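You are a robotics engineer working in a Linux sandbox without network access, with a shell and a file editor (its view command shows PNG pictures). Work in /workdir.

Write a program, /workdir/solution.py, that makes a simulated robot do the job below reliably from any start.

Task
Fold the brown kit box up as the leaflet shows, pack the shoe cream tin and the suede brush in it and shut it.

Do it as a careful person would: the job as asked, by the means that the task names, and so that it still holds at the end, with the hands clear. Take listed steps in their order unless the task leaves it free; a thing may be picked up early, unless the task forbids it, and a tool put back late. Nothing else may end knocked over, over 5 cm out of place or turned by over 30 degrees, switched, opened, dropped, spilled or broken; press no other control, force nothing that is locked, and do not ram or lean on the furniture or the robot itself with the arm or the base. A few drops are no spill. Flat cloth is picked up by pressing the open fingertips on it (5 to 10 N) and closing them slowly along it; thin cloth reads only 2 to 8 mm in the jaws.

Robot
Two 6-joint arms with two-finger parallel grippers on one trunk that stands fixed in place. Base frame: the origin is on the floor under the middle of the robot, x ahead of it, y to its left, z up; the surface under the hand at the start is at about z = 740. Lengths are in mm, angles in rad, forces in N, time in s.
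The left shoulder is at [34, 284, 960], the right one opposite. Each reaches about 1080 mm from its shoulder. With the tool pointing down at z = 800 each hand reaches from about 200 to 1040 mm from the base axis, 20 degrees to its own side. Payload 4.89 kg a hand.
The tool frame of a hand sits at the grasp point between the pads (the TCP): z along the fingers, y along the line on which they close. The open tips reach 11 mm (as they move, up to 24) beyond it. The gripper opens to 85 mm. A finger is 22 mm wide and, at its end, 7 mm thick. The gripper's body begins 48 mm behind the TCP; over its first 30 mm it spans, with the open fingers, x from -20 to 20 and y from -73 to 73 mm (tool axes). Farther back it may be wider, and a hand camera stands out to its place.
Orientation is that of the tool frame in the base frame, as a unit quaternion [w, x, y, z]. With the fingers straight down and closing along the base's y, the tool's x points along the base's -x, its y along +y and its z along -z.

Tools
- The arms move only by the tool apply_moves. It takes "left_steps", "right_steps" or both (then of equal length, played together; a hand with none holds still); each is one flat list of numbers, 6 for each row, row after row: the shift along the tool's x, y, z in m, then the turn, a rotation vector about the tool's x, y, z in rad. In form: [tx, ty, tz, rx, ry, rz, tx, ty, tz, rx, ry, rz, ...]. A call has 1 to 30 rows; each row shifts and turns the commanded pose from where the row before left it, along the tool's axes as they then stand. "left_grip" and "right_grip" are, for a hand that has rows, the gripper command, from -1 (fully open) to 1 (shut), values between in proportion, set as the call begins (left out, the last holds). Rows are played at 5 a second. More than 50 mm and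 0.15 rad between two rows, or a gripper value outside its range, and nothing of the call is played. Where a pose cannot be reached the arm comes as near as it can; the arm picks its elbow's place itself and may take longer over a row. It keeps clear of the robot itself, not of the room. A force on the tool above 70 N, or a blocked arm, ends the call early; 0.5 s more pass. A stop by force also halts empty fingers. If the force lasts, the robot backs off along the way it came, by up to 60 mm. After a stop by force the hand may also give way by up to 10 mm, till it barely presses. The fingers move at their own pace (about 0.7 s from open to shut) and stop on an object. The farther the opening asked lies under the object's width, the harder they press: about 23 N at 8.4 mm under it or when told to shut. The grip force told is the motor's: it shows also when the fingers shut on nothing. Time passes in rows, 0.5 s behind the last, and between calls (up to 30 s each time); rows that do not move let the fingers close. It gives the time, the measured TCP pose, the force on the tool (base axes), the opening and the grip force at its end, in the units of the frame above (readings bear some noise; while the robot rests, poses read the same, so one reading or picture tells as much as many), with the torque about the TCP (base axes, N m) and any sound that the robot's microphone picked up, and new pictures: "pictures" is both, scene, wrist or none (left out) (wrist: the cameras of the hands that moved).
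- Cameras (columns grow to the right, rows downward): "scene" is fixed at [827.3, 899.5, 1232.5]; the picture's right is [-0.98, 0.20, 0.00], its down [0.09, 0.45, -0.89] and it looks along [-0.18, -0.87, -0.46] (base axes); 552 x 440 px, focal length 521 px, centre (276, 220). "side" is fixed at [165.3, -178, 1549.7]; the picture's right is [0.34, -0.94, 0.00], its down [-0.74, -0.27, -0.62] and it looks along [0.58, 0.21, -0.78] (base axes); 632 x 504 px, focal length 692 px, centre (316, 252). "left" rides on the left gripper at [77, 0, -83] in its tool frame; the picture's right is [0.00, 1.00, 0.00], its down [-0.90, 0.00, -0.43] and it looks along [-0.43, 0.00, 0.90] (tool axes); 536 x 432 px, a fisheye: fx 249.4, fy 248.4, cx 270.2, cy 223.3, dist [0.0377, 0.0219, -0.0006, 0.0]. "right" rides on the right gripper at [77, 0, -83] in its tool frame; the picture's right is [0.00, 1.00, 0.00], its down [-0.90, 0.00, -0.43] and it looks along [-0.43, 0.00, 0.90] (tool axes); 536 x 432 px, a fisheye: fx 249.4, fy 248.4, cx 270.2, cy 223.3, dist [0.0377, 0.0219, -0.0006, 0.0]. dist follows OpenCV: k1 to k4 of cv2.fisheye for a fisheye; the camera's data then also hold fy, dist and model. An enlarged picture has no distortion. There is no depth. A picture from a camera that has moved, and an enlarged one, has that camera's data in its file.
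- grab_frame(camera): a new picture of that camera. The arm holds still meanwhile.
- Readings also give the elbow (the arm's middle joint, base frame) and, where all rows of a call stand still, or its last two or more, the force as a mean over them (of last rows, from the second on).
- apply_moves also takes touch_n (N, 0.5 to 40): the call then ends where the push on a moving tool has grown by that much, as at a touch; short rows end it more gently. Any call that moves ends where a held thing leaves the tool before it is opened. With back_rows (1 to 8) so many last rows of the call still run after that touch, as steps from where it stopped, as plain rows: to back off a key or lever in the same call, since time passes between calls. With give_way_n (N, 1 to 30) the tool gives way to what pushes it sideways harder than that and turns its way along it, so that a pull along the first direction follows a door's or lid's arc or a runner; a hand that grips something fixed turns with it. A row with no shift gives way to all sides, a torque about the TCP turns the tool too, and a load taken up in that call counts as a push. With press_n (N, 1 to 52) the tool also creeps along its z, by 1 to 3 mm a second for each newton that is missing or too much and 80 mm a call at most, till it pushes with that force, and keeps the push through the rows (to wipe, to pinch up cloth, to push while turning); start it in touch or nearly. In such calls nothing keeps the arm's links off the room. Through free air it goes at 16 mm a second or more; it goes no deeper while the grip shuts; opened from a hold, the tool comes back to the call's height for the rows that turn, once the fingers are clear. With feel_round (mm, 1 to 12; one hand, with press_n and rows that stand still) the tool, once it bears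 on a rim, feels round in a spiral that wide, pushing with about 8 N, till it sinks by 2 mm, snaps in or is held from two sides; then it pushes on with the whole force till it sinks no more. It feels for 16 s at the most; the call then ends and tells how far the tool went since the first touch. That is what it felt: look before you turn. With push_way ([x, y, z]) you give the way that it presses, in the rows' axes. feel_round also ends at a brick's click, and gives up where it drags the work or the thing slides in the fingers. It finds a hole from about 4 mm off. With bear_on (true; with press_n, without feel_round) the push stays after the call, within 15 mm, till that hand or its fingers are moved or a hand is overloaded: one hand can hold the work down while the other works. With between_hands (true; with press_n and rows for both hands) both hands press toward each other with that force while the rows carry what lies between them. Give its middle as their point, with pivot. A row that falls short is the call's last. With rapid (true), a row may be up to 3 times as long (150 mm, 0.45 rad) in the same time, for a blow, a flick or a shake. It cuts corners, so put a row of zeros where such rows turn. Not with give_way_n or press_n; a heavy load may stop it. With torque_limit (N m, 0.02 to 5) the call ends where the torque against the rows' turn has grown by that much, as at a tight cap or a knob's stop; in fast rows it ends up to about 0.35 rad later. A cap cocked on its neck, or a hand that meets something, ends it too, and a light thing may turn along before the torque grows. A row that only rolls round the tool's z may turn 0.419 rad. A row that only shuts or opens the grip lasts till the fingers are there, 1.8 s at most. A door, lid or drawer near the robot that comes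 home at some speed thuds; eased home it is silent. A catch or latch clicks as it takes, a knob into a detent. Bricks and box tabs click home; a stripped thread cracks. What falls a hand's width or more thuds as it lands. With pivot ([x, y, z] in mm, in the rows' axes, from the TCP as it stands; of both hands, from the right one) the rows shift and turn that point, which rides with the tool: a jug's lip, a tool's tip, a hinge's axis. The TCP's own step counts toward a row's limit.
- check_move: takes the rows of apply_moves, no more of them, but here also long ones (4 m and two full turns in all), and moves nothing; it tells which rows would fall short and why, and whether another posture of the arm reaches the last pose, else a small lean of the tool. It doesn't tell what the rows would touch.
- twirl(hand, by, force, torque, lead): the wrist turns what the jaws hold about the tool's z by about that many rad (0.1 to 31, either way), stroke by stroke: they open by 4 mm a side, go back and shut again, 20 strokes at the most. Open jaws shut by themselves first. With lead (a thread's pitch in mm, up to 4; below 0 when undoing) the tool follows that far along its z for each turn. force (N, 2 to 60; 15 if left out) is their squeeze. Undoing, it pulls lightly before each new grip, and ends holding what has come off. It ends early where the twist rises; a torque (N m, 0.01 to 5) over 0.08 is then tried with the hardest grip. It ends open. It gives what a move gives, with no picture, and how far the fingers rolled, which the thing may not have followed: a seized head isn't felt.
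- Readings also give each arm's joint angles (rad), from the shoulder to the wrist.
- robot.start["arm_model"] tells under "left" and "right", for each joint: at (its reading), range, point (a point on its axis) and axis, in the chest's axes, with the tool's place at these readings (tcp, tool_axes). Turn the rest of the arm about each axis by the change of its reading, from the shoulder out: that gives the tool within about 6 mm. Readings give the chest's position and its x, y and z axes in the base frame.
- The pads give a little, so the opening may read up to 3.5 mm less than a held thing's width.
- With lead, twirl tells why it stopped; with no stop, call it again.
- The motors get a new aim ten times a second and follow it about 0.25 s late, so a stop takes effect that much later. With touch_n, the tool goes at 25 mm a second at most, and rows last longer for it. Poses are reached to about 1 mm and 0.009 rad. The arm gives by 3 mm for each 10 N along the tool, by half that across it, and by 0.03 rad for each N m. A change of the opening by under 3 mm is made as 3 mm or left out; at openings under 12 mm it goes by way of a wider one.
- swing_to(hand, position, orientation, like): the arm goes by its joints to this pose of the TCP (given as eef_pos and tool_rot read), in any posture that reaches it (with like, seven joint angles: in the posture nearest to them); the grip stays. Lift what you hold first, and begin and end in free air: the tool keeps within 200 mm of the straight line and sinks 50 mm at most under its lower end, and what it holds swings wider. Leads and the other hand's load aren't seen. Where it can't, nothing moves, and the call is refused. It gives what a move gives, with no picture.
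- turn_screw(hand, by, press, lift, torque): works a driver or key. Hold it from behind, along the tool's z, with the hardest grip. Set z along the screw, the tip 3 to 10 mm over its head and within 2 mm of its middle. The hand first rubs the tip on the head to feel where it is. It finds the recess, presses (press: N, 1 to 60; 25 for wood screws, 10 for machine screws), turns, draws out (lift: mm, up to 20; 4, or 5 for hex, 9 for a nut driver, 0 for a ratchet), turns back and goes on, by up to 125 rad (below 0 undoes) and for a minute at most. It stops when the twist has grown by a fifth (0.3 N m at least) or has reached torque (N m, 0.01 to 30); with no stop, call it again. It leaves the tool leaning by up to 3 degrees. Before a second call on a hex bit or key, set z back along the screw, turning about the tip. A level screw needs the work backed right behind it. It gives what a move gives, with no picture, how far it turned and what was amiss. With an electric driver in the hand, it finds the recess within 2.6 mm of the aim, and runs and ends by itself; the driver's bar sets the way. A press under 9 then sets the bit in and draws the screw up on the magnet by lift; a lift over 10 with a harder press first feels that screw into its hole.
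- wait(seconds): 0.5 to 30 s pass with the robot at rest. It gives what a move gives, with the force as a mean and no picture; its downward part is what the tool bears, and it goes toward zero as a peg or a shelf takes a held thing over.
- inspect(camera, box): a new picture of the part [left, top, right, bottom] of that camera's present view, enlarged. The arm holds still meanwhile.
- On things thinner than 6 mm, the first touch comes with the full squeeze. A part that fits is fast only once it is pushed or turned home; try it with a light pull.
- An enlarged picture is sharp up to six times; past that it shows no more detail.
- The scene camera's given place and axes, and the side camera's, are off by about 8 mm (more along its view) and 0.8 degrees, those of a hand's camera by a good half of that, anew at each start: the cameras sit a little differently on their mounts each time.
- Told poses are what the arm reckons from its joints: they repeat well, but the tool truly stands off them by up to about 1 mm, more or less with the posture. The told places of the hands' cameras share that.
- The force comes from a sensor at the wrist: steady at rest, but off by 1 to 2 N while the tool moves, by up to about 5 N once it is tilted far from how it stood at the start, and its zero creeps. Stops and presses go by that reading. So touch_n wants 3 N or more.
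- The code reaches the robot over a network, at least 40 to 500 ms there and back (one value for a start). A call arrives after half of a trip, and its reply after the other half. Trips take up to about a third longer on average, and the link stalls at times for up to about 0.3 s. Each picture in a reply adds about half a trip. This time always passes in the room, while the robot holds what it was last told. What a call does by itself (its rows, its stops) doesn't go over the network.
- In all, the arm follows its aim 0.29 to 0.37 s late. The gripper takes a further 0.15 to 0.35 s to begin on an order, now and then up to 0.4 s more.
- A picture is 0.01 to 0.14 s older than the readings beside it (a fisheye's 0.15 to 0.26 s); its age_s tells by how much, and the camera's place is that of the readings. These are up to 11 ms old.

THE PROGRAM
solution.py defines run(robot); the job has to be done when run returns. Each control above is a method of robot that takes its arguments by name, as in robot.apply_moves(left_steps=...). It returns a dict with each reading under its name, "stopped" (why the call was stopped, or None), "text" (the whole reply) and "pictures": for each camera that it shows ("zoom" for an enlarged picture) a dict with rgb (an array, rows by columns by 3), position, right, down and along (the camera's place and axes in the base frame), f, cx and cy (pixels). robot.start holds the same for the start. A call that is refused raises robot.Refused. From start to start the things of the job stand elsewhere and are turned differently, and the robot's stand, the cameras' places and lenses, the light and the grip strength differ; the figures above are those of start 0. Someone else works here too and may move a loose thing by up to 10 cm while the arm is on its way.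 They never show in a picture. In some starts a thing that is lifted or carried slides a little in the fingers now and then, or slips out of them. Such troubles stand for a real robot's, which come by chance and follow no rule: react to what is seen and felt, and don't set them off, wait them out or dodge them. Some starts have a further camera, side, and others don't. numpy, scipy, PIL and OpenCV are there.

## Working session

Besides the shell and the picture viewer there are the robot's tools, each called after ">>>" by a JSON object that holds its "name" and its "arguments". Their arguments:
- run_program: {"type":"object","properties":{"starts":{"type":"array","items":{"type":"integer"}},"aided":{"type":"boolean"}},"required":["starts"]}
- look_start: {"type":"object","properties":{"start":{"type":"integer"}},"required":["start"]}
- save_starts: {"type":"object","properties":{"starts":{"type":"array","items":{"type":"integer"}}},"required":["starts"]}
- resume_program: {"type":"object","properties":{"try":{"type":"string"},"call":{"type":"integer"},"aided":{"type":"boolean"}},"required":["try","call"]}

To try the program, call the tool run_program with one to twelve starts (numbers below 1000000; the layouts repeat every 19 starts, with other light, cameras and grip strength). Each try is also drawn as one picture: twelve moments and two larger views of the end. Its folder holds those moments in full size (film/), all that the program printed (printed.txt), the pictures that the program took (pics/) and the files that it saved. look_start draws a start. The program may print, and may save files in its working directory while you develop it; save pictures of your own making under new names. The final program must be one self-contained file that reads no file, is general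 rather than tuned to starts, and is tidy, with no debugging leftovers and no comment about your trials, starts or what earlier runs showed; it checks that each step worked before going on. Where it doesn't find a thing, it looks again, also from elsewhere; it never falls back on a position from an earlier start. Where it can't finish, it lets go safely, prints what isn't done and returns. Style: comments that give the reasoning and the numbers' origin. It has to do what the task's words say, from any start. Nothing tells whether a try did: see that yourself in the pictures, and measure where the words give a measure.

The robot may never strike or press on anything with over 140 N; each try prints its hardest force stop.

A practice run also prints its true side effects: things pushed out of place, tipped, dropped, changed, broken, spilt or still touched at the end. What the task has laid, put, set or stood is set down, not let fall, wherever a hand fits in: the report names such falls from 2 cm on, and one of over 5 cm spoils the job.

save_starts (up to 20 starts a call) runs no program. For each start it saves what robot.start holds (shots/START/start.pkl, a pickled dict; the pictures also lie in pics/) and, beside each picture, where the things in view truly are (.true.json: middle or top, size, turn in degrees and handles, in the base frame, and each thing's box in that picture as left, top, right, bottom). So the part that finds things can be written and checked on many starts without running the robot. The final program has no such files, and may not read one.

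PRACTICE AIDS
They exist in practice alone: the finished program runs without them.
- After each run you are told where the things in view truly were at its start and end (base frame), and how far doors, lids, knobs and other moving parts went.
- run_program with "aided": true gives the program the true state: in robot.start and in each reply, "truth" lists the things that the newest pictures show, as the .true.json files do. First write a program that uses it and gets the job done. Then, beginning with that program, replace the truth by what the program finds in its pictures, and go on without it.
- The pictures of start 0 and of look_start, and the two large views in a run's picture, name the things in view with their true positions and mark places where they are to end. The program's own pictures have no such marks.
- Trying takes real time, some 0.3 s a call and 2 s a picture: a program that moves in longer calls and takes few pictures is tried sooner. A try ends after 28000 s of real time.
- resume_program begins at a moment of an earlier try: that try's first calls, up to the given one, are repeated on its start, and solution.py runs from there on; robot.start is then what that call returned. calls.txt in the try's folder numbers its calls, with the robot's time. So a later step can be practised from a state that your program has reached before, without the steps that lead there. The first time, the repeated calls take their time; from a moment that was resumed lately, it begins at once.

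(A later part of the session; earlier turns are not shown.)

```bash
cd /workdir && cat src/p2.py src/p4.py
```

```text
# --------------------------------------------------------------------------------------------------------- seeing
# "Warm" is red less blue, after the camera's colour cast is taken out; "brown" is warm over brightness, so that
# shadows do not count. The table and the leaflet read under 0.1 in brown, the card 0.25 to 0.5.

BROWN = 0.19


def sample(image, uv):
    return map_coordinates(image, np.reshape(uv, (-1, 2)).T[::-1], order=1).reshape(uv.shape[:-1])


def grown(mask, size):
    return cv2.dilate(mask.astype(np.uint8), np.ones((size, size))) > 0


class Camera:
    """What is learnt about a camera: how it sits on its mount (shift and turn) and its colour cast."""

    def __init__(self, name):
        self.mount = np.zeros(6)
        self.doubt = np.repeat([4, 0.5] if name in HANDS else [10, 1], 3)  # the mounts' stated errors
        self.grey = None


class View:
    """One picture."""

    def __init__(self, camera, picture):
        self.camera, self.lens = camera, picture
        self.told = pose(axes(picture['along'], picture['right']), picture['position'])
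        rgb = cv2.GaussianBlur(picture['rgb'].astype(np.float32), (0, 0), 0.7)
        self.bright = rgb.mean(2)
        # Most of what is lit is grey table, so a low percentile of red over blue tells the cast.
        lit = (self.bright > 70) & (self.bright < 235)
        self.grey = camera.grey or np.percentile(rgb[lit, 0] / (rgb[lit, 2] + 1), 20)
        self.warm = rgb[..., 0] - self.grey * rgb[..., 2]
        self.brown = self.warm / (self.bright + 20)
        # The black grippers hide what is behind them.
        self.seen = ((self.bright > 45) | (self.brown > 0.3)).astype(np.float32)

    def pixels(self, points):
        mount, lens = self.camera.mount, self.lens
        place = self.told @ pose(Rotation.from_rotvec(np.radians(mount[3:])).as_matrix(), mount[:3])
        x, y, z = np.moveaxis(apply(inv(place), points), -1, 0)
        r = np.hypot(x, y) + 1e-9
        angle = np.minimum(np.arctan2(r, z), 1.45)  # what lies behind the camera falls outside the picture
        if lens.get('model') == 'fisheye':
            scale = angle * (1 + sum(k * angle ** (2 * i + 2) for i, k in enumerate(lens['dist']))) / r
        else:
            scale = np.tan(angle) / r
        return np.stack([lens['cx'] + lens['f'] * scale * x, lens['cy'] + lens.get('fy', lens['f']) * scale * y], -1)

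    def covered(self, outlines):
        return silhouette([self.pixels(outline) for outline in outlines], self.bright.shape)

    def card_votes(self):
        """1 on card, -1 off it, and 0 where a gripper is in the way."""
        return np.where(self.brown > BROWN, 1, -self.seen).astype(np.float32)


def silhouette(outlines, shape):
    """The mask of slabs, each given by its lower and upper outline in pixels."""
    mask = np.zeros(shape, np.uint8)
    for low, high in outlines:
        for ring in (low, high, np.vstack([low, low[:1], high[:1], high[::-1]])):
            cv2.fillPoly(mask, [np.round(ring * 16).astype(np.int32)], 1, shift=4)
    return mask


class Plan:
    """A square grid on a level plane. What lies in that plane looks the same on it from every camera."""

    def __init__(self, centre, z, half, pitch):
        self.pitch, self.corner, self.z = pitch, np.array(centre[:2]) - half, z
        line = np.arange(0, 2 * half, pitch)
        x, y = np.meshgrid(self.corner[0] + line, self.corner[1] + line)
        self.points = np.dstack([x, y, np.full(x.shape, z)])

    def mean(self, views, image_of, least=1):
        """The mean of an image over the views; NaN where fewer than the least number of them see the grid."""
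        total, count = np.zeros((2, *self.points.shape[:2]), np.float32)
        for view in views:
            uv = view.pixels(self.points)
            seen = sample(view.seen, uv)
            total += seen * sample(image_of(view).astype(np.float32), uv)
            count += seen
        return np.where(count > least - 0.5, total / np.maximum(count, 0.5), np.nan)

    def match(self, image, inside, around, yaws, half):
        """The score and pose at which a shape stands out best: its mean less that of its surround."""
        known, image = np.isfinite(image).astype(np.float32), np.nan_to_num(image).astype(np.float32)

        def mean_and_cover(mask):
            kernel = (mask / mask.sum()).astype(np.float32)
            total, cover = (cv2.filter2D(m, -1, kernel, borderType=cv2.BORDER_CONSTANT) for m in (image, known))
            return total / np.maximum(cover, 0.01), cover

        count = int(half / self.pitch)
        x, y = np.meshgrid(*[np.arange(-count, count + 1) * self.pitch] * 2)
        found = []
        for yaw in yaws:
            u, v = x * cos(yaw) + y * sin(yaw), y * cos(yaw) - x * sin(yaw)
            shape = inside(u, v)
            (inner, inner_cover), (outer, outer_cover) = mean_and_cover(shape), mean_and_cover(around(u, v) & ~shape)
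            # A shape of which more than a fifth is unseen counts for less.
            weight = np.minimum(1, np.minimum(inner_cover, outer_cover) / 0.8)
            _, score, _, at = cv2.minMaxLoc((inner - outer) * weight)
            found.append((score, flat_pose(*self.corner + self.pitch * np.array(at), self.z, yaw)))
        return best_of(found)


def best_of(scored):
    return max(scored, key=lambda item: item[0])


def find_blank(views, table):
    """The flat blank, anywhere in the arms' range, to about 10 mm."""
    def shape(mask):
        return lambda u, v: sample(mask, np.dstack([u, v]) / 2 + 250) > 0

    flat = silhouette([outline[..., :2] / 2 + 250 for outline in rims(np.eye(4), {})], (500, 500))  # 2 mm a pixel
    plan = Plan((650, 0), table, 650, 8)
    card = plan.mean(views, lambda view: (view.brown > BROWN) & (view.brown < 0.52))
    return plan.match(card, shape(flat), shape(cv2.dilate(flat, np.ones((25, 25)))), range(0, 360, 3), 380)


def find_leaflet(views, box):
    """The leaflet's white lower edge lies in the table's plane; its whole outline tells which such edge it is."""
    white = {view: np.clip(view.bright / np.percentile(view.bright, 99) * 4 - 2.6, 0, 1) for view in views}

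    def whiteness(outline):
        seen, value = np.sum([[sample(image, view.pixels(outline[0])) for image in (view.seen, white[view])]
                              for view in views], 0)
        return value.sum() / (seen.sum() + 50)

    plan = Plan(box[:3, 3], box[2, 3], 700, 7)
    image = plan.mean(views, white.get, least=2)
    edges = [plan.match(image, lambda u, v: (abs(u) < 210) & (v > 0) & (v < 21),
                        lambda u, v: (abs(u) < 260) & (abs(v) < 21), range(yaw, yaw + 30, 2), 265)[1]
             for yaw in range(0, 360, 30)]
    return best_of((whiteness(leaflet_rim(T, -8)) - whiteness(leaflet_rim(T, 12)), T) for T in edges)


def find_table_edges(views, box):
    """The table's edge toward the robot and one square to it, each as (yaw of the outward normal, distance).

    The floor is a little warmer in colour than the table, so an edge is a line along which brown rises outward.
    """
    plan = Plan(box[:3, 3], box[2, 3], 500, 4)
    brown = plan.mean(views, lambda view: view.brown, least=3)
    brown[grown(brown > 0.13, 5)] = np.nan
    slope = np.nan_to_num(np.dstack(np.gradient(np.clip(brown, 0, 0.04))[::-1])).reshape(-1, 2)
    points = plan.points.reshape(-1, 3) - box[:3, 3]

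    def line(yaw):
        normal = heading(yaw)
        out = points @ normal
        profile = np.bincount((out[out > 0] / plan.pitch).astype(int), slope[out > 0] @ normal[:2])
        profile = np.convolve(profile, [-0.5, -0.5, 0, 1, 1, 0, -0.5, -0.5], 'same')
        return profile.max(), yaw, plan.pitch * profile.argmax() + normal @ box[:3, 3]

    first = max(map(line, np.arange(90, 270, 0.5)))
    return [first[1:], max(line(first[1] + 90), line(first[1] - 90))[1:]]


def footprint(name, more):
    length, width, _ = THINGS[name]
    if is_round(name):
        return lambda u, v: np.hypot(u, v) < width / 2 + more
    return lambda u, v: (abs(u) < length / 2 + more) & (abs(v) < width / 2 + more)


def find_on_table(views, name, centre, half, hidden):
    """A brown patch of the thing's size at the height of its top, outside the outlines of what is known.

    The score is near 1 where the thing lies.
    """
    masks = {}
    for view in views:
        glare = view.bright > 1.2 * cv2.medianBlur(view.bright.astype(np.uint8), 101)  # the tin's lid may shine
        masks[view] = ((view.brown > 0.25) | glare & is_round(name)) & ~grown(view.covered(hidden), 5)
    table, yaws = centre[2], range(0, 180, 10)
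    for half, pitch in ((half, 5), (80, 1.5)):
        plan = Plan(centre, table + THINGS[name][2] - 1, half, pitch)
        score, T = plan.match(plan.mean(views, masks.get), footprint(name, 0), footprint(name, 12),
                              [0] if is_round(name) else yaws, 64)
        centre, yaws = T[:3, 3], yaw_of(T) + np.arange(-8, 9, 2)
    return score, flat_pose(*centre[:2], table, yaw_of(T))


def find_in_tray(view, name, box, others):
    """On the brown floor of the tray, the brush shows by its lighter wood and the tin by the gold ring on its lid.

    Their contrasts in log warm, 0.6 and 0.28, are scaled to 1.
    """
    def ring(inner, outer):
        return lambda u, v: (np.hypot(u, v) > inner) & (np.hypot(u, v) < outer)

    floor = box[2, 3] + CARD
    plan = Plan(box[:3, 3], floor + THINGS[name][2] - 1, 130, 1)
    image = plan.mean([view], lambda view: np.log(np.maximum(view.warm, 5)))
    image[~over_tray(box, plan.points) | grown(plan.mean([view], lambda view: view.brown) < 0.1, 7)] = np.nan
    for other, T in others.items():
        u, v, _ = np.moveaxis(apply(inv(T), plan.points), -1, 0)
        image[footprint(other, 6)(u, v)] = np.nan
    if is_round(name):
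        (score, T), contrast = plan.match(image, ring(21, 23.5), ring(18, 26.5), [0], 30), 0.28
    else:
        (score, T), contrast = plan.match(image, footprint(name, -2), footprint(name, 8), range(0, 180, 4), 60), 0.6
    return score / contrast, flat_pose(*T[:2, 3], floor, yaw_of(T))


Edges = namedtuple('Edges', 'face index normal place agree')


def card_edges(view, outlines, reach):
    """Where the card ends in the picture, within so many pixels along the normals of the model's silhouette.

    Gives the rim points that found an edge (face and index), their normals, the edges' places along these, and
    for each rim point in sight whether its edge lies within 2 pixels.
    """
    uv = [view.pixels(outline) for outline in outlines]
    mask = silhouette(uv, view.bright.shape).astype(np.float32)
    ahead = np.vstack([np.roll(high, -1, 0) - high for _, high in uv])
    behind = np.vstack([high - np.roll(high, 1, 0) for _, high in uv])
    length = np.linalg.norm(ahead, axis=1) + 1e-6
    straight = ((ahead * behind).sum(1) > 0.95 * length * np.linalg.norm(behind, axis=1)) & (length > 1)

    # Either side of a rim may be the outer one, and either face of the card may reach farther there.
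    normal = ahead[:, ::-1] * [1, -1] / length[:, None]
    index, normal = np.tile(np.arange(len(normal)), 2), np.vstack([normal, -normal])
    uv = np.concatenate(uv, 1)
    face = (((uv[1] - uv[0])[index] * normal).sum(1) > 0).astype(int)
    point = uv[face, index]

    def across(image, steps):
        return sample(image, point[:, None] + normal[:, None] * np.array(steps)[:, None])

    outer = np.tile(straight, 2) & (across(mask, (2.5, 4.5, 7)).max(1) < 0.1) & (across(mask, (-2, -4)).min(1) > 0.9)
    face, index, normal, point = face[outer], index[outer], normal[outer], point[outer]

    # An edge has card 3 pixels inside it and neither card nor a black gripper 3 pixels outside. It lies where
    # warm drops fastest; of two such drops the nearer is preferred.
    steps = np.arange(-reach - 4, reach + 4.1, 0.5)
    brown, warm, bright = (across(image, steps) for image in (view.brown, view.warm, view.bright))
    ends = (brown[:, :-12] > BROWN + 0.04) & (brown[:, 12:] < BROWN - 0.04)
    ends &= bright[:, 12:] > 0.3 * bright[:, :-12] + 10
    drop, middle = np.maximum(warm[:, 5:-7] - warm[:, 7:-5], 0) * ends, steps[6:-6]
    peak = np.argmax(drop * (1 - 0.5 * abs(middle) / (reach + 1)), 1)
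    weight = drop ** 2 * (abs(middle - middle[peak, None]) < 2)
    found = weight.sum(1) > 0
    offset = (weight * middle).sum(1) / np.maximum(weight.sum(1), 1e-9)
    in_sight = bright[:, abs(steps) < 5].min(1) > 45
    return Edges(face[found], index[found], normal[found], ((point * normal).sum(1) + offset)[found],
                 (found & (abs(offset) < 2))[in_sight])


Fit = namedtuple('Fit', 'box angles agree spread')


def fit(views, box, angles, free=(), root='base', calibrate=False, reaches=(16, 12, 8, 5, 4, 3)):
    """Moves the model till its silhouette lies on the card's edges: robust least squares, with a shrinking reach.

    "free" gives the panels whose angles may change, each with its doubt. To calibrate, the table's height and the
    cameras' mounts change too. The result tells the share of the silhouette that agrees, and the place's spread.
    """
    free = dict(free)
    cameras = list(dict.fromkeys(view.camera for view in views)) if calibrate else []
    start = np.concatenate([[*box[:3, 3], yaw_of(box)], [angles.get(name, 0) for name in free],
                            *[camera.mount for camera in cameras]])
    doubt = np.concatenate([[30, 30, 3 if calibrate else 1e-3, 10], list(free.values()),
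                            *[camera.doubt for camera in cameras]])

    def take(values):
        for camera, mount in zip(cameras, values[4 + len(free):].reshape(-1, 6)):
            camera.mount = mount
        return flat_pose(*values[:4]), {**angles, **dict(zip(free, values[4:]))}

    def misses(values):
        points = np.concatenate(rims(*take(values), root), 1)
        return np.concatenate([(view.pixels(points[e.face, e.index]) * e.normal).sum(1) - e.place
                               for view, e in zip(views, edges)])

    values = start.copy()
    for reach in reaches:
        outlines = rims(*take(values), root)
        edges = [card_edges(view, outlines, reach) for view in views]
        miss, change = misses(values), np.zeros(len(values))
        slope = np.column_stack([misses(values + 0.05 * axis) - miss for axis in np.eye(len(values))]) / 0.05
        for _ in range(6):
            weight = 0.3 / (1 + ((miss + slope @ change) / (reach / 4)) ** 2)
            normal = slope.T @ (slope * weight[:, None]) + np.diag(doubt ** -2.)
            change = -np.linalg.solve(normal, slope.T @ (weight * miss) + (values - start) / doubt ** 2)
        values = values + change
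    agree = np.concatenate([e.agree for e in edges])
    return Fit(*take(values), agree.mean() if len(agree) else 0, np.sqrt(np.diag(np.linalg.inv(normal))[:2].max()))


def search_box(views, box, angles, root):
    """The coarse place of a box that has been moved, by up to 140 mm and 60 degrees."""
    frames = panel_frames(angles, root)
    points = np.vstack([apply(frames[name], FACE[name]) for name in PANELS])[::11]
    shifts = np.array([(x, y, 0) for x, y in itertools.product(np.arange(-140, 141, 10.), repeat=2)])
    votes, found = [view.card_votes() for view in views], []
    for turn in range(-60, 61, 5):
        T = box @ pose(rot(UP, turn))
        moved = apply(T, points) + shifts[:, None]
        score = sum(sample(vote, view.pixels(moved)).mean(1) for view, vote in zip(views, votes))
        found.append((score.max(), shifted(T, shifts[score.argmax()])))
    return best_of(found)[1]


def search_angle(views, box, angles, root, name):
    """The coarse angle of one panel. Where the pictures do not tell, it stays near the expected one."""
    votes = [view.card_votes() for view in views]

    def score(angle):
        outlines = rims(box, {**angles, name: angle}, root)
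        overlap = sum((view.covered(outlines) * vote).sum() for view, vote in zip(views, votes))
        return overlap - 3 * abs(angle - angles.get(name, 0))

    return max(range(0, 121, 4), key=score)


# -------------------------------------------------------------------------------------------------------- looking

class Eyes(Hands):
    """Finds the box, the leaflet and the things, and keeps track of them."""

    def __init__(self, robot):
        super().__init__(robot)
        self.cameras = {name: Camera(name) for name in (*HANDS, 'scene')}
        self.locked = ()  # the panels that the tabs hold square

    def grab(self, camera):
        return View(self.cameras[camera], self.call('grab_frame', camera=camera)['pictures'][camera])

    def overhead(self, hand, point, roll, height):
        """A pose with this angle of the last joint, from which the hand's camera looks at the point."""
        T = pose(upright(X), [*point[:2], self.table + height])
        for _ in range(4):
            T = T @ pose(rot(UP, roll - ARM[hand].solve(T).roll))
            T[:2, 3] = point[:2] + T[:2, 0] * height / 4  # the camera is tilted back toward the fingers
            T = ARM[hand].within_reach(T, 30)
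        return T

    def tour(self, point, rolls, height=330):
        """Pictures of a point from above, by each hand in turn. Where a pose has no room, the hand turns less."""
        views, cloud = [], None if self.box is None else self.cloud()
        for hand in HANDS:
            parked = ARM[OTHER[hand]].balls(self.home(OTHER[hand]), 85)
            for roll in rolls:
                for part in (1, 0.7, 0.4):
                    T = self.overhead(hand, point, roll * part, height)
                    balls, margins = self.room(hand, T, 85, cloud)
                    if min(*margins, gap(balls, parked)) > 10:
                        self.travel({hand: T}, {hand: 85})
                        views.append(self.grab(hand))
                        break
            self.travel({hand: self.home(hand)})
        return views

    def find_box(self):
        """Finds the flat blank, and returns the hands' views of it and the scene camera's.

        Its outline, seen from all round, also tells how each camera sits on its mount.
        """
        views = [self.grab(camera) for camera in self.cameras]
        for elsewhere in ((600, 0), (750, 250), (600, -250), None):
            score, box = find_blank(views, self.table)
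            if score > 0.6:
                views = self.tour(apply(box, [0, 40, 0]), (-110, 0, 110)) + [self.grab('scene')]
                found = fit(views, box, {}, calibrate=True)
                if found.agree > 0.85:
                    self.box, self.table = found.box, found.box[2, 3]
                    return views[:-1], views[-1]
                for camera in self.cameras.values():
                    camera.mount = np.zeros(6)
            if elsewhere:
                views = self.tour(np.array(elsewhere), (0,)) + [self.grab('scene')]
        raise Failed('the flat box is not to be seen')

    def survey(self):
        self.rise_to(330)
        self.travel({hand: self.home(hand) for hand in HANDS})
        close, scene = self.find_box()
        views = close + [scene]
        # Later pictures may show little but card, so the colour casts are kept from these.
        for camera in {view.camera for view in views}:
            camera.grey = np.median([view.grey for view in views if view.camera is camera])
        self.table_edges = find_table_edges(close, self.box)
        score, leaflet = find_leaflet(views, self.box)
        if score < 0.15:
            raise Failed('the leaflet is not to be seen')
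        self.leaflet = leaflet
        for name in THINGS:
            if not self.find(name, close, self.box[:3, 3], 550):
                self.spot(name)
        self.feel_table()
        box = flat_pose(*self.box[:2, 3], self.table, yaw_of(self.box))
        self.box = fit(views, box, {}, calibrate=True, reaches=(6, 4, 3)).box
        return True

    def feel_table(self):
        """Pictures tell the table's height to some mm only, and the card's edge is under 3 mm high."""
        hand, stand = self.plan([[self.presses([(0, 0)], [self.cloud()], leans=[0])]])
        self.travel({hand: self.box @ shifted(stand, UP * 18)}, {hand: 0})
        if not self.go(hand, shifted(stand, -UP * 15), mm=2, touch_n=4):
            raise Failed('the table is not where it was seen')
        self.table = self.at(hand)[2, 3] - TIP - CARD
        self.move(hand, shifted(self.at(hand), UP * 100), rest=2)

    def find(self, name, views, centre, half):
        """Seeks a thing on the table round a point and, once there is a tray, in that; first where it should be."""
        others = {other: T for other, T in self.things.items() if other != name}
        hidden = rims(self.box, self.angles) + [leaflet_rim(self.leaflet)]
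        hidden += [thing_rim(other, T, 3) for other, T in others.items()]
        found = [find_on_table(views, name, [*centre[:2], self.table], half, hidden)]
        above = [view for view in views if unit((view.told - self.box)[:3, 3])[2] > cos(30)]  # else walls hide it
        if self.locked and above:
            inside = best_of(find_in_tray(view, name, self.box, others) for view in above)
            found.insert(0 if over_tray(self.box, centre) else 1, inside)
        for score, T in found:
            if score > 0.6:
                self.things[name] = T
                return True
        return False

    def lose_sight(self, name):
        self.last_seen[name] = self.things.pop(name)[:3, 3]

    def spot(self, name, views=()):
        """Finds a thing anew: in these views, else from above its last place, above the tray, and farther round."""
        if name in self.things:
            self.lose_sight(name)
        centre = self.last_seen.get(name, self.box[:3, 3])
        if views and self.find(name, views, centre, 170):
            return
        for point, height, half in ((centre, 330, 170), (self.box[:3, 3], 200, 170), (centre, 400, 500)):
            if self.find(name, self.tour(point, (-50, 50), height), centre, half):
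                return
        raise Failed(f'the {name} is not to be seen')

    def match(self, views, names, root, guess, moved):
        """Fits one idea of the box's state. A fit that leaves its place open by over 1.5 mm scores nothing."""
        angles = {**self.angles, **guess}
        box = search_box(views, self.box, angles, root) if moved else self.box
        free = {name: 15 if name in names else 3 for name in PANELS
                if name in names or angles.get(name, 0) > 0 and name not in self.locked}
        if names:
            box = fit(views, box, angles, root=root, reaches=(16, 10, 6)).box
        for name in names:
            angles[name] = search_angle(views, box, angles, root, name)
        found = fit(views, box, angles, free, root)
        return found.agree * (found.spread < 1.5), found.box, found.angles, root

    def look(self, *names, holding=False):
        """Fits the box, and the angles of the named panels, to new pictures; free hands look again from elsewhere."""
        # With its back wall half up, the box may rest on its base or on its lid.
        rocking = 15 < self.angles.get('back wall', 0) < 70 and not holding
        roots = ('base', 'lid') if rocking else (self.root,)
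        # The front wall may be rolled over, half rolled or straight.
        guesses = [{'wall top': a, 'inner wall': a} for a in (90, 50, 0)] if 'front wall' in names else [{}]
        for roll in (None,) if holding else (None, -30, 40):
            views = [self.grab(hand) for hand in HANDS] if roll is None else self.tour(self.box[:3, 3], (roll,))
            views.append(self.grab('scene'))
            for moved in (False, True):
                score, *found = best_of(self.match(views, names, root, guess, moved)
                                        for root in roots for guess in guesses)
                if score > 0.6:
                    self.box, self.angles, self.root = found
                    return
        raise Failed('the box is not to be seen')
```

```bash
cd /workdir && sed -n 1,360p src/p5.py
```

```text
# -------------------------------------------------------------------------------------------------------- folding

# For each kind of panel: its reach from the hinge, the angle to bend it to, how far behind the hinge the holder
# presses (so that both hands have room), and the places along the hinge at which to work, the best first.
# A side rests at about 80 from 150; any farther and its ears would be bent back on the flat walls. A wing has to
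# rest at 90 to pass inside the side. The flap rests at about 66, so that it rubs on the front wall and holds the lid.
Crease = namedtuple('Crease', 'reach angle behind spots')
CREASES = {'side': Crease(51.2, 150, 148, (0, 35, -35)),
           'wing': Crease(43, 166, 112, (0, 30)),
           'flap': Crease(43.2, 125, 96, (0, 35, -35))}

# What a stretch of steps asks of the box's place (box frame): the points where fingers come down beside the card,
# those that the table has to bear, and a point that both arms have to reach, with its greatest distance from them.
Zone = namedtuple('Zone', 'beside borne middle reach')
TRAY_ZONE = Zone([(sx * x, y, 0) for sx in (-1, 1) for x, y in ((167, 0), (140, 110), (140, -110))] + [(0, -205, 0)],
                 [(-96, 30, 0), (96, 30, 0), (-50, -80, 0), (50, -80, 0)], (0, 0, 0), 860)
LID_ZONE = Zone([(-154, 215, 0), (154, 215, 0), (0, 348, 0), (0, -105, 0)],
                [(x, y, 0) for x in (-50, 50) for y in (-80, 82, 215)], (0, 215, 0), 935)

# "act" does the step and tells whether it worked, "ways" gives its options, "result" the angles that it leaves.
Step = namedtuple('Step', 'label act ways result')
TRIES = 5


class Folder(Eyes):
    """The steps of the job. Each has a method that lists the hands' options and one that carries out the best."""

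    def __init__(self, robot):
        super().__init__(robot)
        self.unsure = ()  # the panels whose angles have to be seen anew if the step breaks off

    # ------------------------------------------------------------------------------------ what the steps share

    def approach(self, goals, openings=()):
        """Brings hands to poses in the box's frame, and makes sure that the box is still there."""
        before, root = self.box, self.root
        self.travel({hand: before @ T for hand, T in goals.items()}, openings)
        self.look(holding=any(self.load.values()))
        if self.root != root or max(distance(self.box @ T, before @ T) for T in goals.values()) > 10:
            raise Failed('the box has been moved')

    def bear(self, hand, newtons):
        """Keeps pressing down. The arm gives outward as it does, which a push of 0.22 inward makes up for."""
        T = self.aim[hand]
        way = unit(0.22 * unit((ARM[hand].shoulder - T[:3, 3]) * [1, 1, 0]) - UP)
        self.move(hand, T, rest=4, press_n=newtons, bear_on=True, push_way=flat_list([T[:3, :3].T @ way]))

    def hold(self, holder, stand, newtons, worker, ready):
        self.approach({holder: shifted(stand, UP * 25), worker: ready}, {holder: 0, worker: 0})
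        self.go(holder, shifted(stand, UP * 1.5))
        self.bear(holder, newtons)

    def hold_lid(self, holder, stand, newtons, worker, ready):
        """Like hold; a lid that stands up is first pressed down along its arc, which rocks the tray up."""
        if self.root == 'lid':
            self.hold(holder, stand, newtons, worker, ready)
            return
        point = apply(stand, lowest(stand[:3, :3]))
        arc = [shifted(stand, apply(panel_frames({'back wall': angle})['lid'], point) - point + UP * 1.5)
               for angle in np.linspace(self.angles['back wall'], 0, 6)]
        self.approach({holder: shifted(arc[0], UP * 25), worker: shifted(ready, UP * 110)}, {holder: 0, worker: 0})
        self.go(holder, arc, mm=10)
        self.bear(holder, newtons)
        self.root = 'lid'
        self.look(holding=True)
        self.go(worker, ready)

    def leave(self, *names):
        """Lifts the hands clear and sees where the named panels have come to rest."""
        self.rise(120)
        self.look(*names)
        self.unsure = ()

    def feel_beside(self, hand, tip, reach):
        """The height at which the fingertip meets the table beside an edge; under the card where that overhangs."""
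        for r in (reach + 8, reach + 3):
            self.go(hand, tip(r, 6), rest=2)
            self.settle(hand)
            if self.go(hand, tip(r, -8), mm=2, touch_n=4):
                z = self.beyond(hand, tip(r, 0))[2]
                if z > 3.5:
                    raise Failed('something lies beside the edge')
                return z
        return -5

    def pry(self, hand, tip, out, reach, passes):
        """Lifts a flat panel by friction: the fingers' narrow side pushes on its edge and rises along its arc.

        tip(r, z) is the pose with that side r out from the hinge and z high. Each pass gives the push, the angles
        of the arc, and the mm by which the finger follows inward as the card gives. Returns the table's height.
        """
        z, r = self.feel_beside(hand, tip, reach), reach + 1

        def on_arc(angle, more):
            inward = reach * (1 - cos(angle)) - CARD / 2 * sin(angle) + more
            return tip(r - inward, z + reach * sin(angle))

        for newtons, arc, follow in passes:
            self.go(hand, [tip(r + 4, z), tip(r, z)], mm=3, rest=2)
            for _ in range(8):
                missing = newtons - self.force(hand) @ out
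                if missing < 1.5:
                    break
                r -= np.clip(missing / 3.5, 0.7, 3)  # arm and card together give by 1 mm for 3.5 N
                self.go(hand, tip(r, z), rest=2)
            self.go(hand, [on_arc(a, follow * min(1, a / 20)) for a in arc], mm=6, rest=2)
            rest = arc[-1] * 0.3
            back = [on_arc(a, follow * min(1, a / 20) - 2) for a in np.linspace(arc[-1], rest, 5)]
            self.go(hand, back + [tip(r + 10, reach * sin(rest))], mm=10)
            r += 2
        return z

    # ----------------------------------------------------------------------------- sides, lid wings and tuck flap

    def crease_ways(self, name):
        panel, crease = PANELS[name], CREASES[name.split()[-1]]
        along = np.cross(UP, panel.out)
        touched = [name, panel.parent] + [ear for ear in EARS if PANELS[ear].parent == name]
        clouds = [self.cloud(without=touched, root=panel.parent)]

        def workers(origin):
            for hand, side, lean in itertools.product(HANDS, (1, -1), (0, 12, -12, 25, -25)):
                def tip(r, z, R=upright(side * panel.out, along, lean)):
                    corner = -HALF_WIDE * np.sign(R[:, 0] @ panel.out), lowest(R)[1], TIP
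                    return finger(R, origin + panel.out * r + UP * z, corner)

                poses = [tip(crease.reach + 8, 0), tip(crease.reach, 70), tip(*swung(crease.reach - 13, crease.angle))]
                yield Option(abs(lean) * 0.3, hand, poses, 0, clouds, (hand, tip))

        for spot in crease.spots:
            origin = np.array([*panel.hinge, 0.]) + along * spot
            yield workers(origin), self.presses([(origin - panel.out * crease.behind)[:2]], clouds)

    def crease(self, name):
        """Pries a panel up, bends it far over and lets it spring back. The holder's 35 N outweigh a push of 14."""
        (worker, tip), (holder, stand) = self.plan(self.crease_ways(name))
        panel, (reach, top, *_) = PANELS[name], CREASES[name.split()[-1]]
        on_lid, radius = panel.parent == 'lid', reach - 13
        (self.hold_lid if on_lid else self.hold)(holder, stand, 35, worker, tip(reach + 8, 55))
        self.unsure = (name,)
        if self.angles.get(name, 0) < 6:
            table = max(-2, self.pry(worker, tip, panel.out, reach, [(14, (2, 10, 18, 25, 30), 2)]))
        else:
            table = 0.5
            self.go(worker, tip(reach + 8, table), mm=15)
        # The edge now rests some mm high. The finger takes it again with its tip well below it, so that it cannot
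        # slip off, and past the upright goes on with its tip on the outer face, 13 mm from the edge.
        lift = [tip(reach * cos(a) - inward, reach * sin(a) - below)
                for a, inward, below in ((20, 4, 8), (30, 4, 9), (40, 3, 12))]
        self.go(worker, [tip(reach + 6, table + 0.3), tip(reach - 3, table + 0.3)] + lift, mm=4)
        over = [tip(*swung(radius, a)) for a in np.linspace(90, top, 7)]
        self.go(worker, [tip(reach * cos(55), reach * sin(55) - 15), tip(reach * cos(70), radius - 6)] + over,
                mm=6, rest=2)
        # On a wing each mm of height is 2 degrees, so what the arm has given is made up for.
        short = np.clip(self.beyond(worker, over[-1])[2] - table, 0, 4) if on_lid else 0
        self.go(worker, shifted(over[-1], -UP * short), rest=3)
        back = [tip(*swung(radius, a)) for a in np.linspace(top, 60, 6)]
        self.go(worker, back + [tip(reach * cos(55) + 4, z) for z in (swung(radius, 60)[1], 70)], mm=14)
        self.angles[name] = expected = 0.6 * (top - 14)
        self.leave(name, *['back wall'] * on_lid)
        return self.angles[name] > expected - 13

    def next_side(self):
        """Of the sides that are not up, the one with more room."""
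        flat = [name for name in ('left side', 'right side') if self.angles.get(name, 0) < 65]
        return max(flat or ['right side'], key=lambda name: min(self.best(self.crease_ways(name))[0], 10))

    # ---------------------------------------------------------------------------------------------------- ears

    def ear_ways(self, name):
        sx, sy = np.sign(PANELS[name].hinge)
        clouds = [self.cloud({name: 90})]

        def workers():
            for hand, camera in itertools.product(HANDS, (X, -X)):
                def beside_ear(angle, z=10, R=upright(camera, sx * X, 10)):
                    """On the ear's outer face, 38 mm from its hinge, leaning by 10 degrees as the side does."""
                    normal = np.array([sx * cos(angle), sy * sin(angle), 0])
                    point = np.array([sx * (98 + z * sin(10) - 38 * sin(angle)), sy * (78.2 + 38 * cos(angle)), z])
                    return finger(R, point + normal * (CARD / 2 + abs(normal) @ [HALF_WIDE, HALF_THICK, 0]))

                def beside_side(x, z, R=upright(camera)):
                    return finger(R, (sx * x, sy * 50, z))

                poses = [beside_ear(angle) for angle in (-32, 0, 90, 160)] + [beside_side(130, 35)]
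                yield Option(0, hand, poses, 0, [None], (hand, beside_ear, beside_side))

        for point in ((-sx * 30, -sy * 20), (-sx * 55, -sy * 45), (sx * 20, -sy * 55)):
            yield workers(), self.presses([point], clouds)

    def ear(self, name):
        """Sweeps an ear in to 160 degrees, from where it springs back to about 90."""
        (worker, beside_ear, beside_side), (holder, stand) = self.plan(self.ear_ways(name))

        def sweep(first, last, count):
            # The ear's tip is highest where it stands square to the leaning side.
            return [beside_ear(angle, np.interp(angle, (0, 95, 120, 160), (7, 22, 22, 14)))
                    for angle in np.linspace(first, last, count)]

        self.hold(holder, stand, 35, worker, beside_ear(-32, 75))
        self.unsure = name, PANELS[name].parent
        self.go(worker, beside_ear(-32, 7))
        self.go(worker, sweep(-10, 160, 14), mm=14, rest=3)
        self.go(worker, sweep(160, 65, 6) + [beside_ear(65, 75)], mm=20)
        if 'back' in name:
            # The side's hinge sticks within some degrees: pushed upright last, it rests at the upper end of these.
            self.go(worker, [beside_side(130, 75), beside_side(130, 35)])
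            self.go(worker, beside_side(106.5, 35), mm=6, rest=3)
            self.go(worker, beside_side(125, 35))
        self.angles[name] = 89
        self.leave(*self.unsure)
        return self.angles[name] > 70

    # ---------------------------------------------------------------------------------------------- front wall

    def pinches(self, sx, places):
        """Poses in which the jaws hold a side just past the upright, with their tips 4 mm over the table."""
        for hand, y, camera, lean in itertools.product(HANDS, places, (Y, -Y), (0, 14, 26)):
            R = rot(Y, -1.5 * sx) @ upright(camera, Y * np.sign(y), lean)
            point = (sx * 96.5, y - np.sign(y) * lean * 0.3, 4)
            yield lean * 0.2, hand, finger(R, point, (lowest(R)[0] if lean else 0, 0, TIP))

    def front_ways(self):
        """The holder pinches one side upright, whose edge then stops the front wall at 90 degrees."""
        clouds = [self.cloud(without=('base', 'left side', 'right side', 'left back ear', 'right back ear'))]

        def workers(sx):
            for hand, camera, turn in itertools.product(HANDS, (90, -90), (90, -90)):
                def tip(r, z, x=-sx * 10, opening=0, R=upright(heading(camera))):
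                    """The fingers' narrow side r out from the front hinge; the jaws close along the wall."""
                    return finger(R, (x, -81.7 - r, z), front_edge(R, opening))

                def astride(y, z, opening=50, part=1, camera=camera, turn=turn):
                    """The inner pad at y, after the hand has swivelled round it to close across the wall."""
                    inner = np.sign(upright(heading(camera + turn))[1, 1])
                    x = inner * upright(heading(camera))[0, 1] * 25 - sx * 10
                    return finger(upright(heading(camera + turn * part)), (x, y, z),
                                  (0, inner * opening / 2, tip_length(opening)))

                poses = [tip(113, 0, sx * 16), tip(-45, 55, opening=50),
                         astride(-43, 55, part=0.5), astride(-40, 55), astride(-50, 17)]
                yield Option(0, hand, poses, 50, [None], (hand, tip, astride, sx))

        for sx in (-1, 1):
            yield workers(sx), (Option(cost, hand, [stand], 45, clouds, (hand, stand))
                                for cost, hand, stand in self.pinches(sx, [30]))

    def roll_wall(self, hand, tip):
        """Pushes the raised front wall upright, then bends the inner wall level.

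        The finger works only 22 mm from the top crease. From farther out the second crease would yield first.
        """
        self.go(hand, tip(FRONT_REACH + 8, 8))
        arc = [tip(FRONT_REACH * cos(a) + CARD / 2, FRONT_REACH * sin(a) - 14) for a in (12, 25, 40, 55, 70)]
        self.go(hand, arc + [tip(15, 75)], mm=10)
        back = 0
        for angle in (0, 15, 30, 45, 60, 75, 90, 90):
            r, z = CARD / 2 * cos(angle) - 22 * sin(angle), 53 + 22 * cos(angle) + CARD / 2 * sin(angle) - angle / 60
            self.go(hand, tip(r + back, z), mm=4, rest=2)
            # A wall that is dragged inward levers the ears in under the inner wall, so the finger eases back.
            if angle >= 60:
                back += np.clip(-0.5 * self.force(hand)[1], 0, 2.5)
        if self.force(hand)[2] < 3:
            raise Failed('the front wall has not come up')

    def close_wall(self, hand, astride, stations):
        """Goes down astride the wall while the jaws close, which swings the inner wall down. Returns the wall's y.

        A station is the inner pad's y, the tips' height and the opening.
        """
        for y, z, opening in (*stations, (-56, 10, 28)):
            for _ in range(3):  # the call ends early where the card springs away from a pad
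                if not self.go(hand, astride(y, z, opening), mm=5, rest=3, opening=opening):
                    break
        # The shut jaws draw the tabs forward to their slots; the two walls then measure under 12 mm.
        z = 10
        for y in np.arange(-78.4, -92, -2.5):
            self.go(hand, astride(y, z, 0), mm=3, rest=4, opening=0)
            z += np.clip(self.force(hand)[2] / 4, -1, 2)
            if self.width(hand) < 12:
                return min(y + self.beyond(hand, astride(y, z, 0))[1], -74)
            if 'click' in self.heard or self.force(hand)[1] > 15:
                break
        return -77

    def seat_tabs(self, hand, astride, y):
        """Presses on the wall's top. The tabs click in at about 6 N, and 22 N flatten the top."""
        self.go(hand, astride(y + 12, 14, 24), rest=3, opening=24)
        self.go(hand, astride(y + 12, 70, 24), mm=20)
        self.go(hand, astride(y + 2, 64, 0), rest=4, opening=0)
        self.settle(hand)
        for z in (54, 49, 44, 41, 38):
            self.go(hand, astride(y + 2, z, 0), mm=3, rest=2)
            if self.force(hand)[2] > 22:
                break
        self.go(hand, astride(y + 2, 75, 0), mm=10)

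    def front(self):
        """Raises the front wall and rolls the inner wall over the ears, going on from the state that they are in."""
        (worker, tip, astride, sx), (holder, stand) = self.plan(self.front_ways())
        wall, bent = self.angles.get('front wall', 0), self.angles.get('inner wall', 0) > 30
        stands, outside = wall > 80, FRONT_REACH + 8
        self.approach({holder: shifted(stand, UP * 70), worker: tip(outside, 55, sx * 16)}, {holder: 45, worker: 0})
        self.go(holder, stand)
        self.grip(holder, 0)
        self.bear(holder, 35)
        self.angles['left side' if sx < 0 else 'right side'] = 91
        self.look(holding=True)
        self.unsure, self.heard = ('front wall', 'left side', 'right side'), ''
        if stands:
            self.go(worker, [tip(outside, 80), tip(-45, 80)])
        elif bent:  # the finger pushes the wall upright by its face and rides over the top
            self.go(worker, [tip(outside, 12), tip(55, 12)])
            self.go(worker, [tip(35, 24), tip(15, 40), tip(CARD / 2, 46), tip(-2, 54), tip(-22, 53)], mm=4, rest=2)
        else:
            if wall < 15:  # three panels in a row buckle and slip at 25 degrees, so a first pass only loosens them
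                passes = (12, (2, 10, 16, 21), 3), (9, (2, 10, 20, 30, 40, 50, 55), 3)
                self.pry(worker, lambda r, z: tip(r, z, sx * 16), -Y, FRONT_REACH, passes)
            self.roll_wall(worker, tip)
        # One finger keeps the inner wall down while the hand opens and swivels round it.
        z = 80 if stands else WALL_TOP
        self.go(worker, tip(-45, z), mm=8)
        self.go(worker, tip(-45, z, opening=50), rest=3, opening=50)
        self.go(worker, [astride(-48 + 8 * part, z, part=part) for part in np.linspace(0, 1, 7)])
        stations = [(-53, 70, 31)] if stands else [(-40, 42, 50), (-41, 36, 44), (-46, 28, 38)]
        self.seat_tabs(worker, astride, self.close_wall(worker, astride, stations + [(-53, 20, 31)]))
        self.release(holder, 30)
        self.angles.update(dict.fromkeys(TRAY, 90))
        self.leave('front wall')
        # A wall that stood by itself before this press may have clicked in then.
        if self.angles['front wall'] > 80 and ('click' in self.heard or stands):
            self.angles.update(dict.fromkeys(TRAY, 90))
            self.locked = TRAY
        return bool(self.locked)

    # ----------------------------------------------------------------------------------------------- back wall

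    def back_ways(self):
        clouds = [self.cloud({'back wall': angle}, root='lid') for angle in (0, 45, 70, 88)]

        def workers():
            for hand, camera in itertools.product(HANDS, (Y, -Y)):
                def tip(angle, press, R=upright(camera)):
                    """20 mm up the front wall, which is 164.75 mm from the back hinge, less the press."""
                    r = 164.75 - press
                    y, z = 81.7 - r * cos(angle) + 20 * sin(angle), CARD / 2 + r * sin(angle) + 20 * cos(angle)
                    return finger(R, (0, y, z), front_edge(R))

                yield Option(0, hand, [tip(angle, -8) for angle in (0, 45, 70, 88)], 0, clouds, (hand, tip))

        yield workers(), self.presses([(0, 120)], clouds)

    def back(self):
        """Creases the back wall by holding it down and rocking the tray up to it; that leaves the lid flat."""
        (worker, tip), (holder, stand) = self.plan(self.back_ways())
        self.hold(holder, stand, 30, worker, shifted(tip(0, -10), UP * 45))
        self.unsure = ('back wall',)
        self.go(worker, tip(0, -10))
        self.go(worker, tip(0, 3), mm=4, rest=2)
        for first, last in ((0, 30), (30, 50), (50, 70), (70, 88)):
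```

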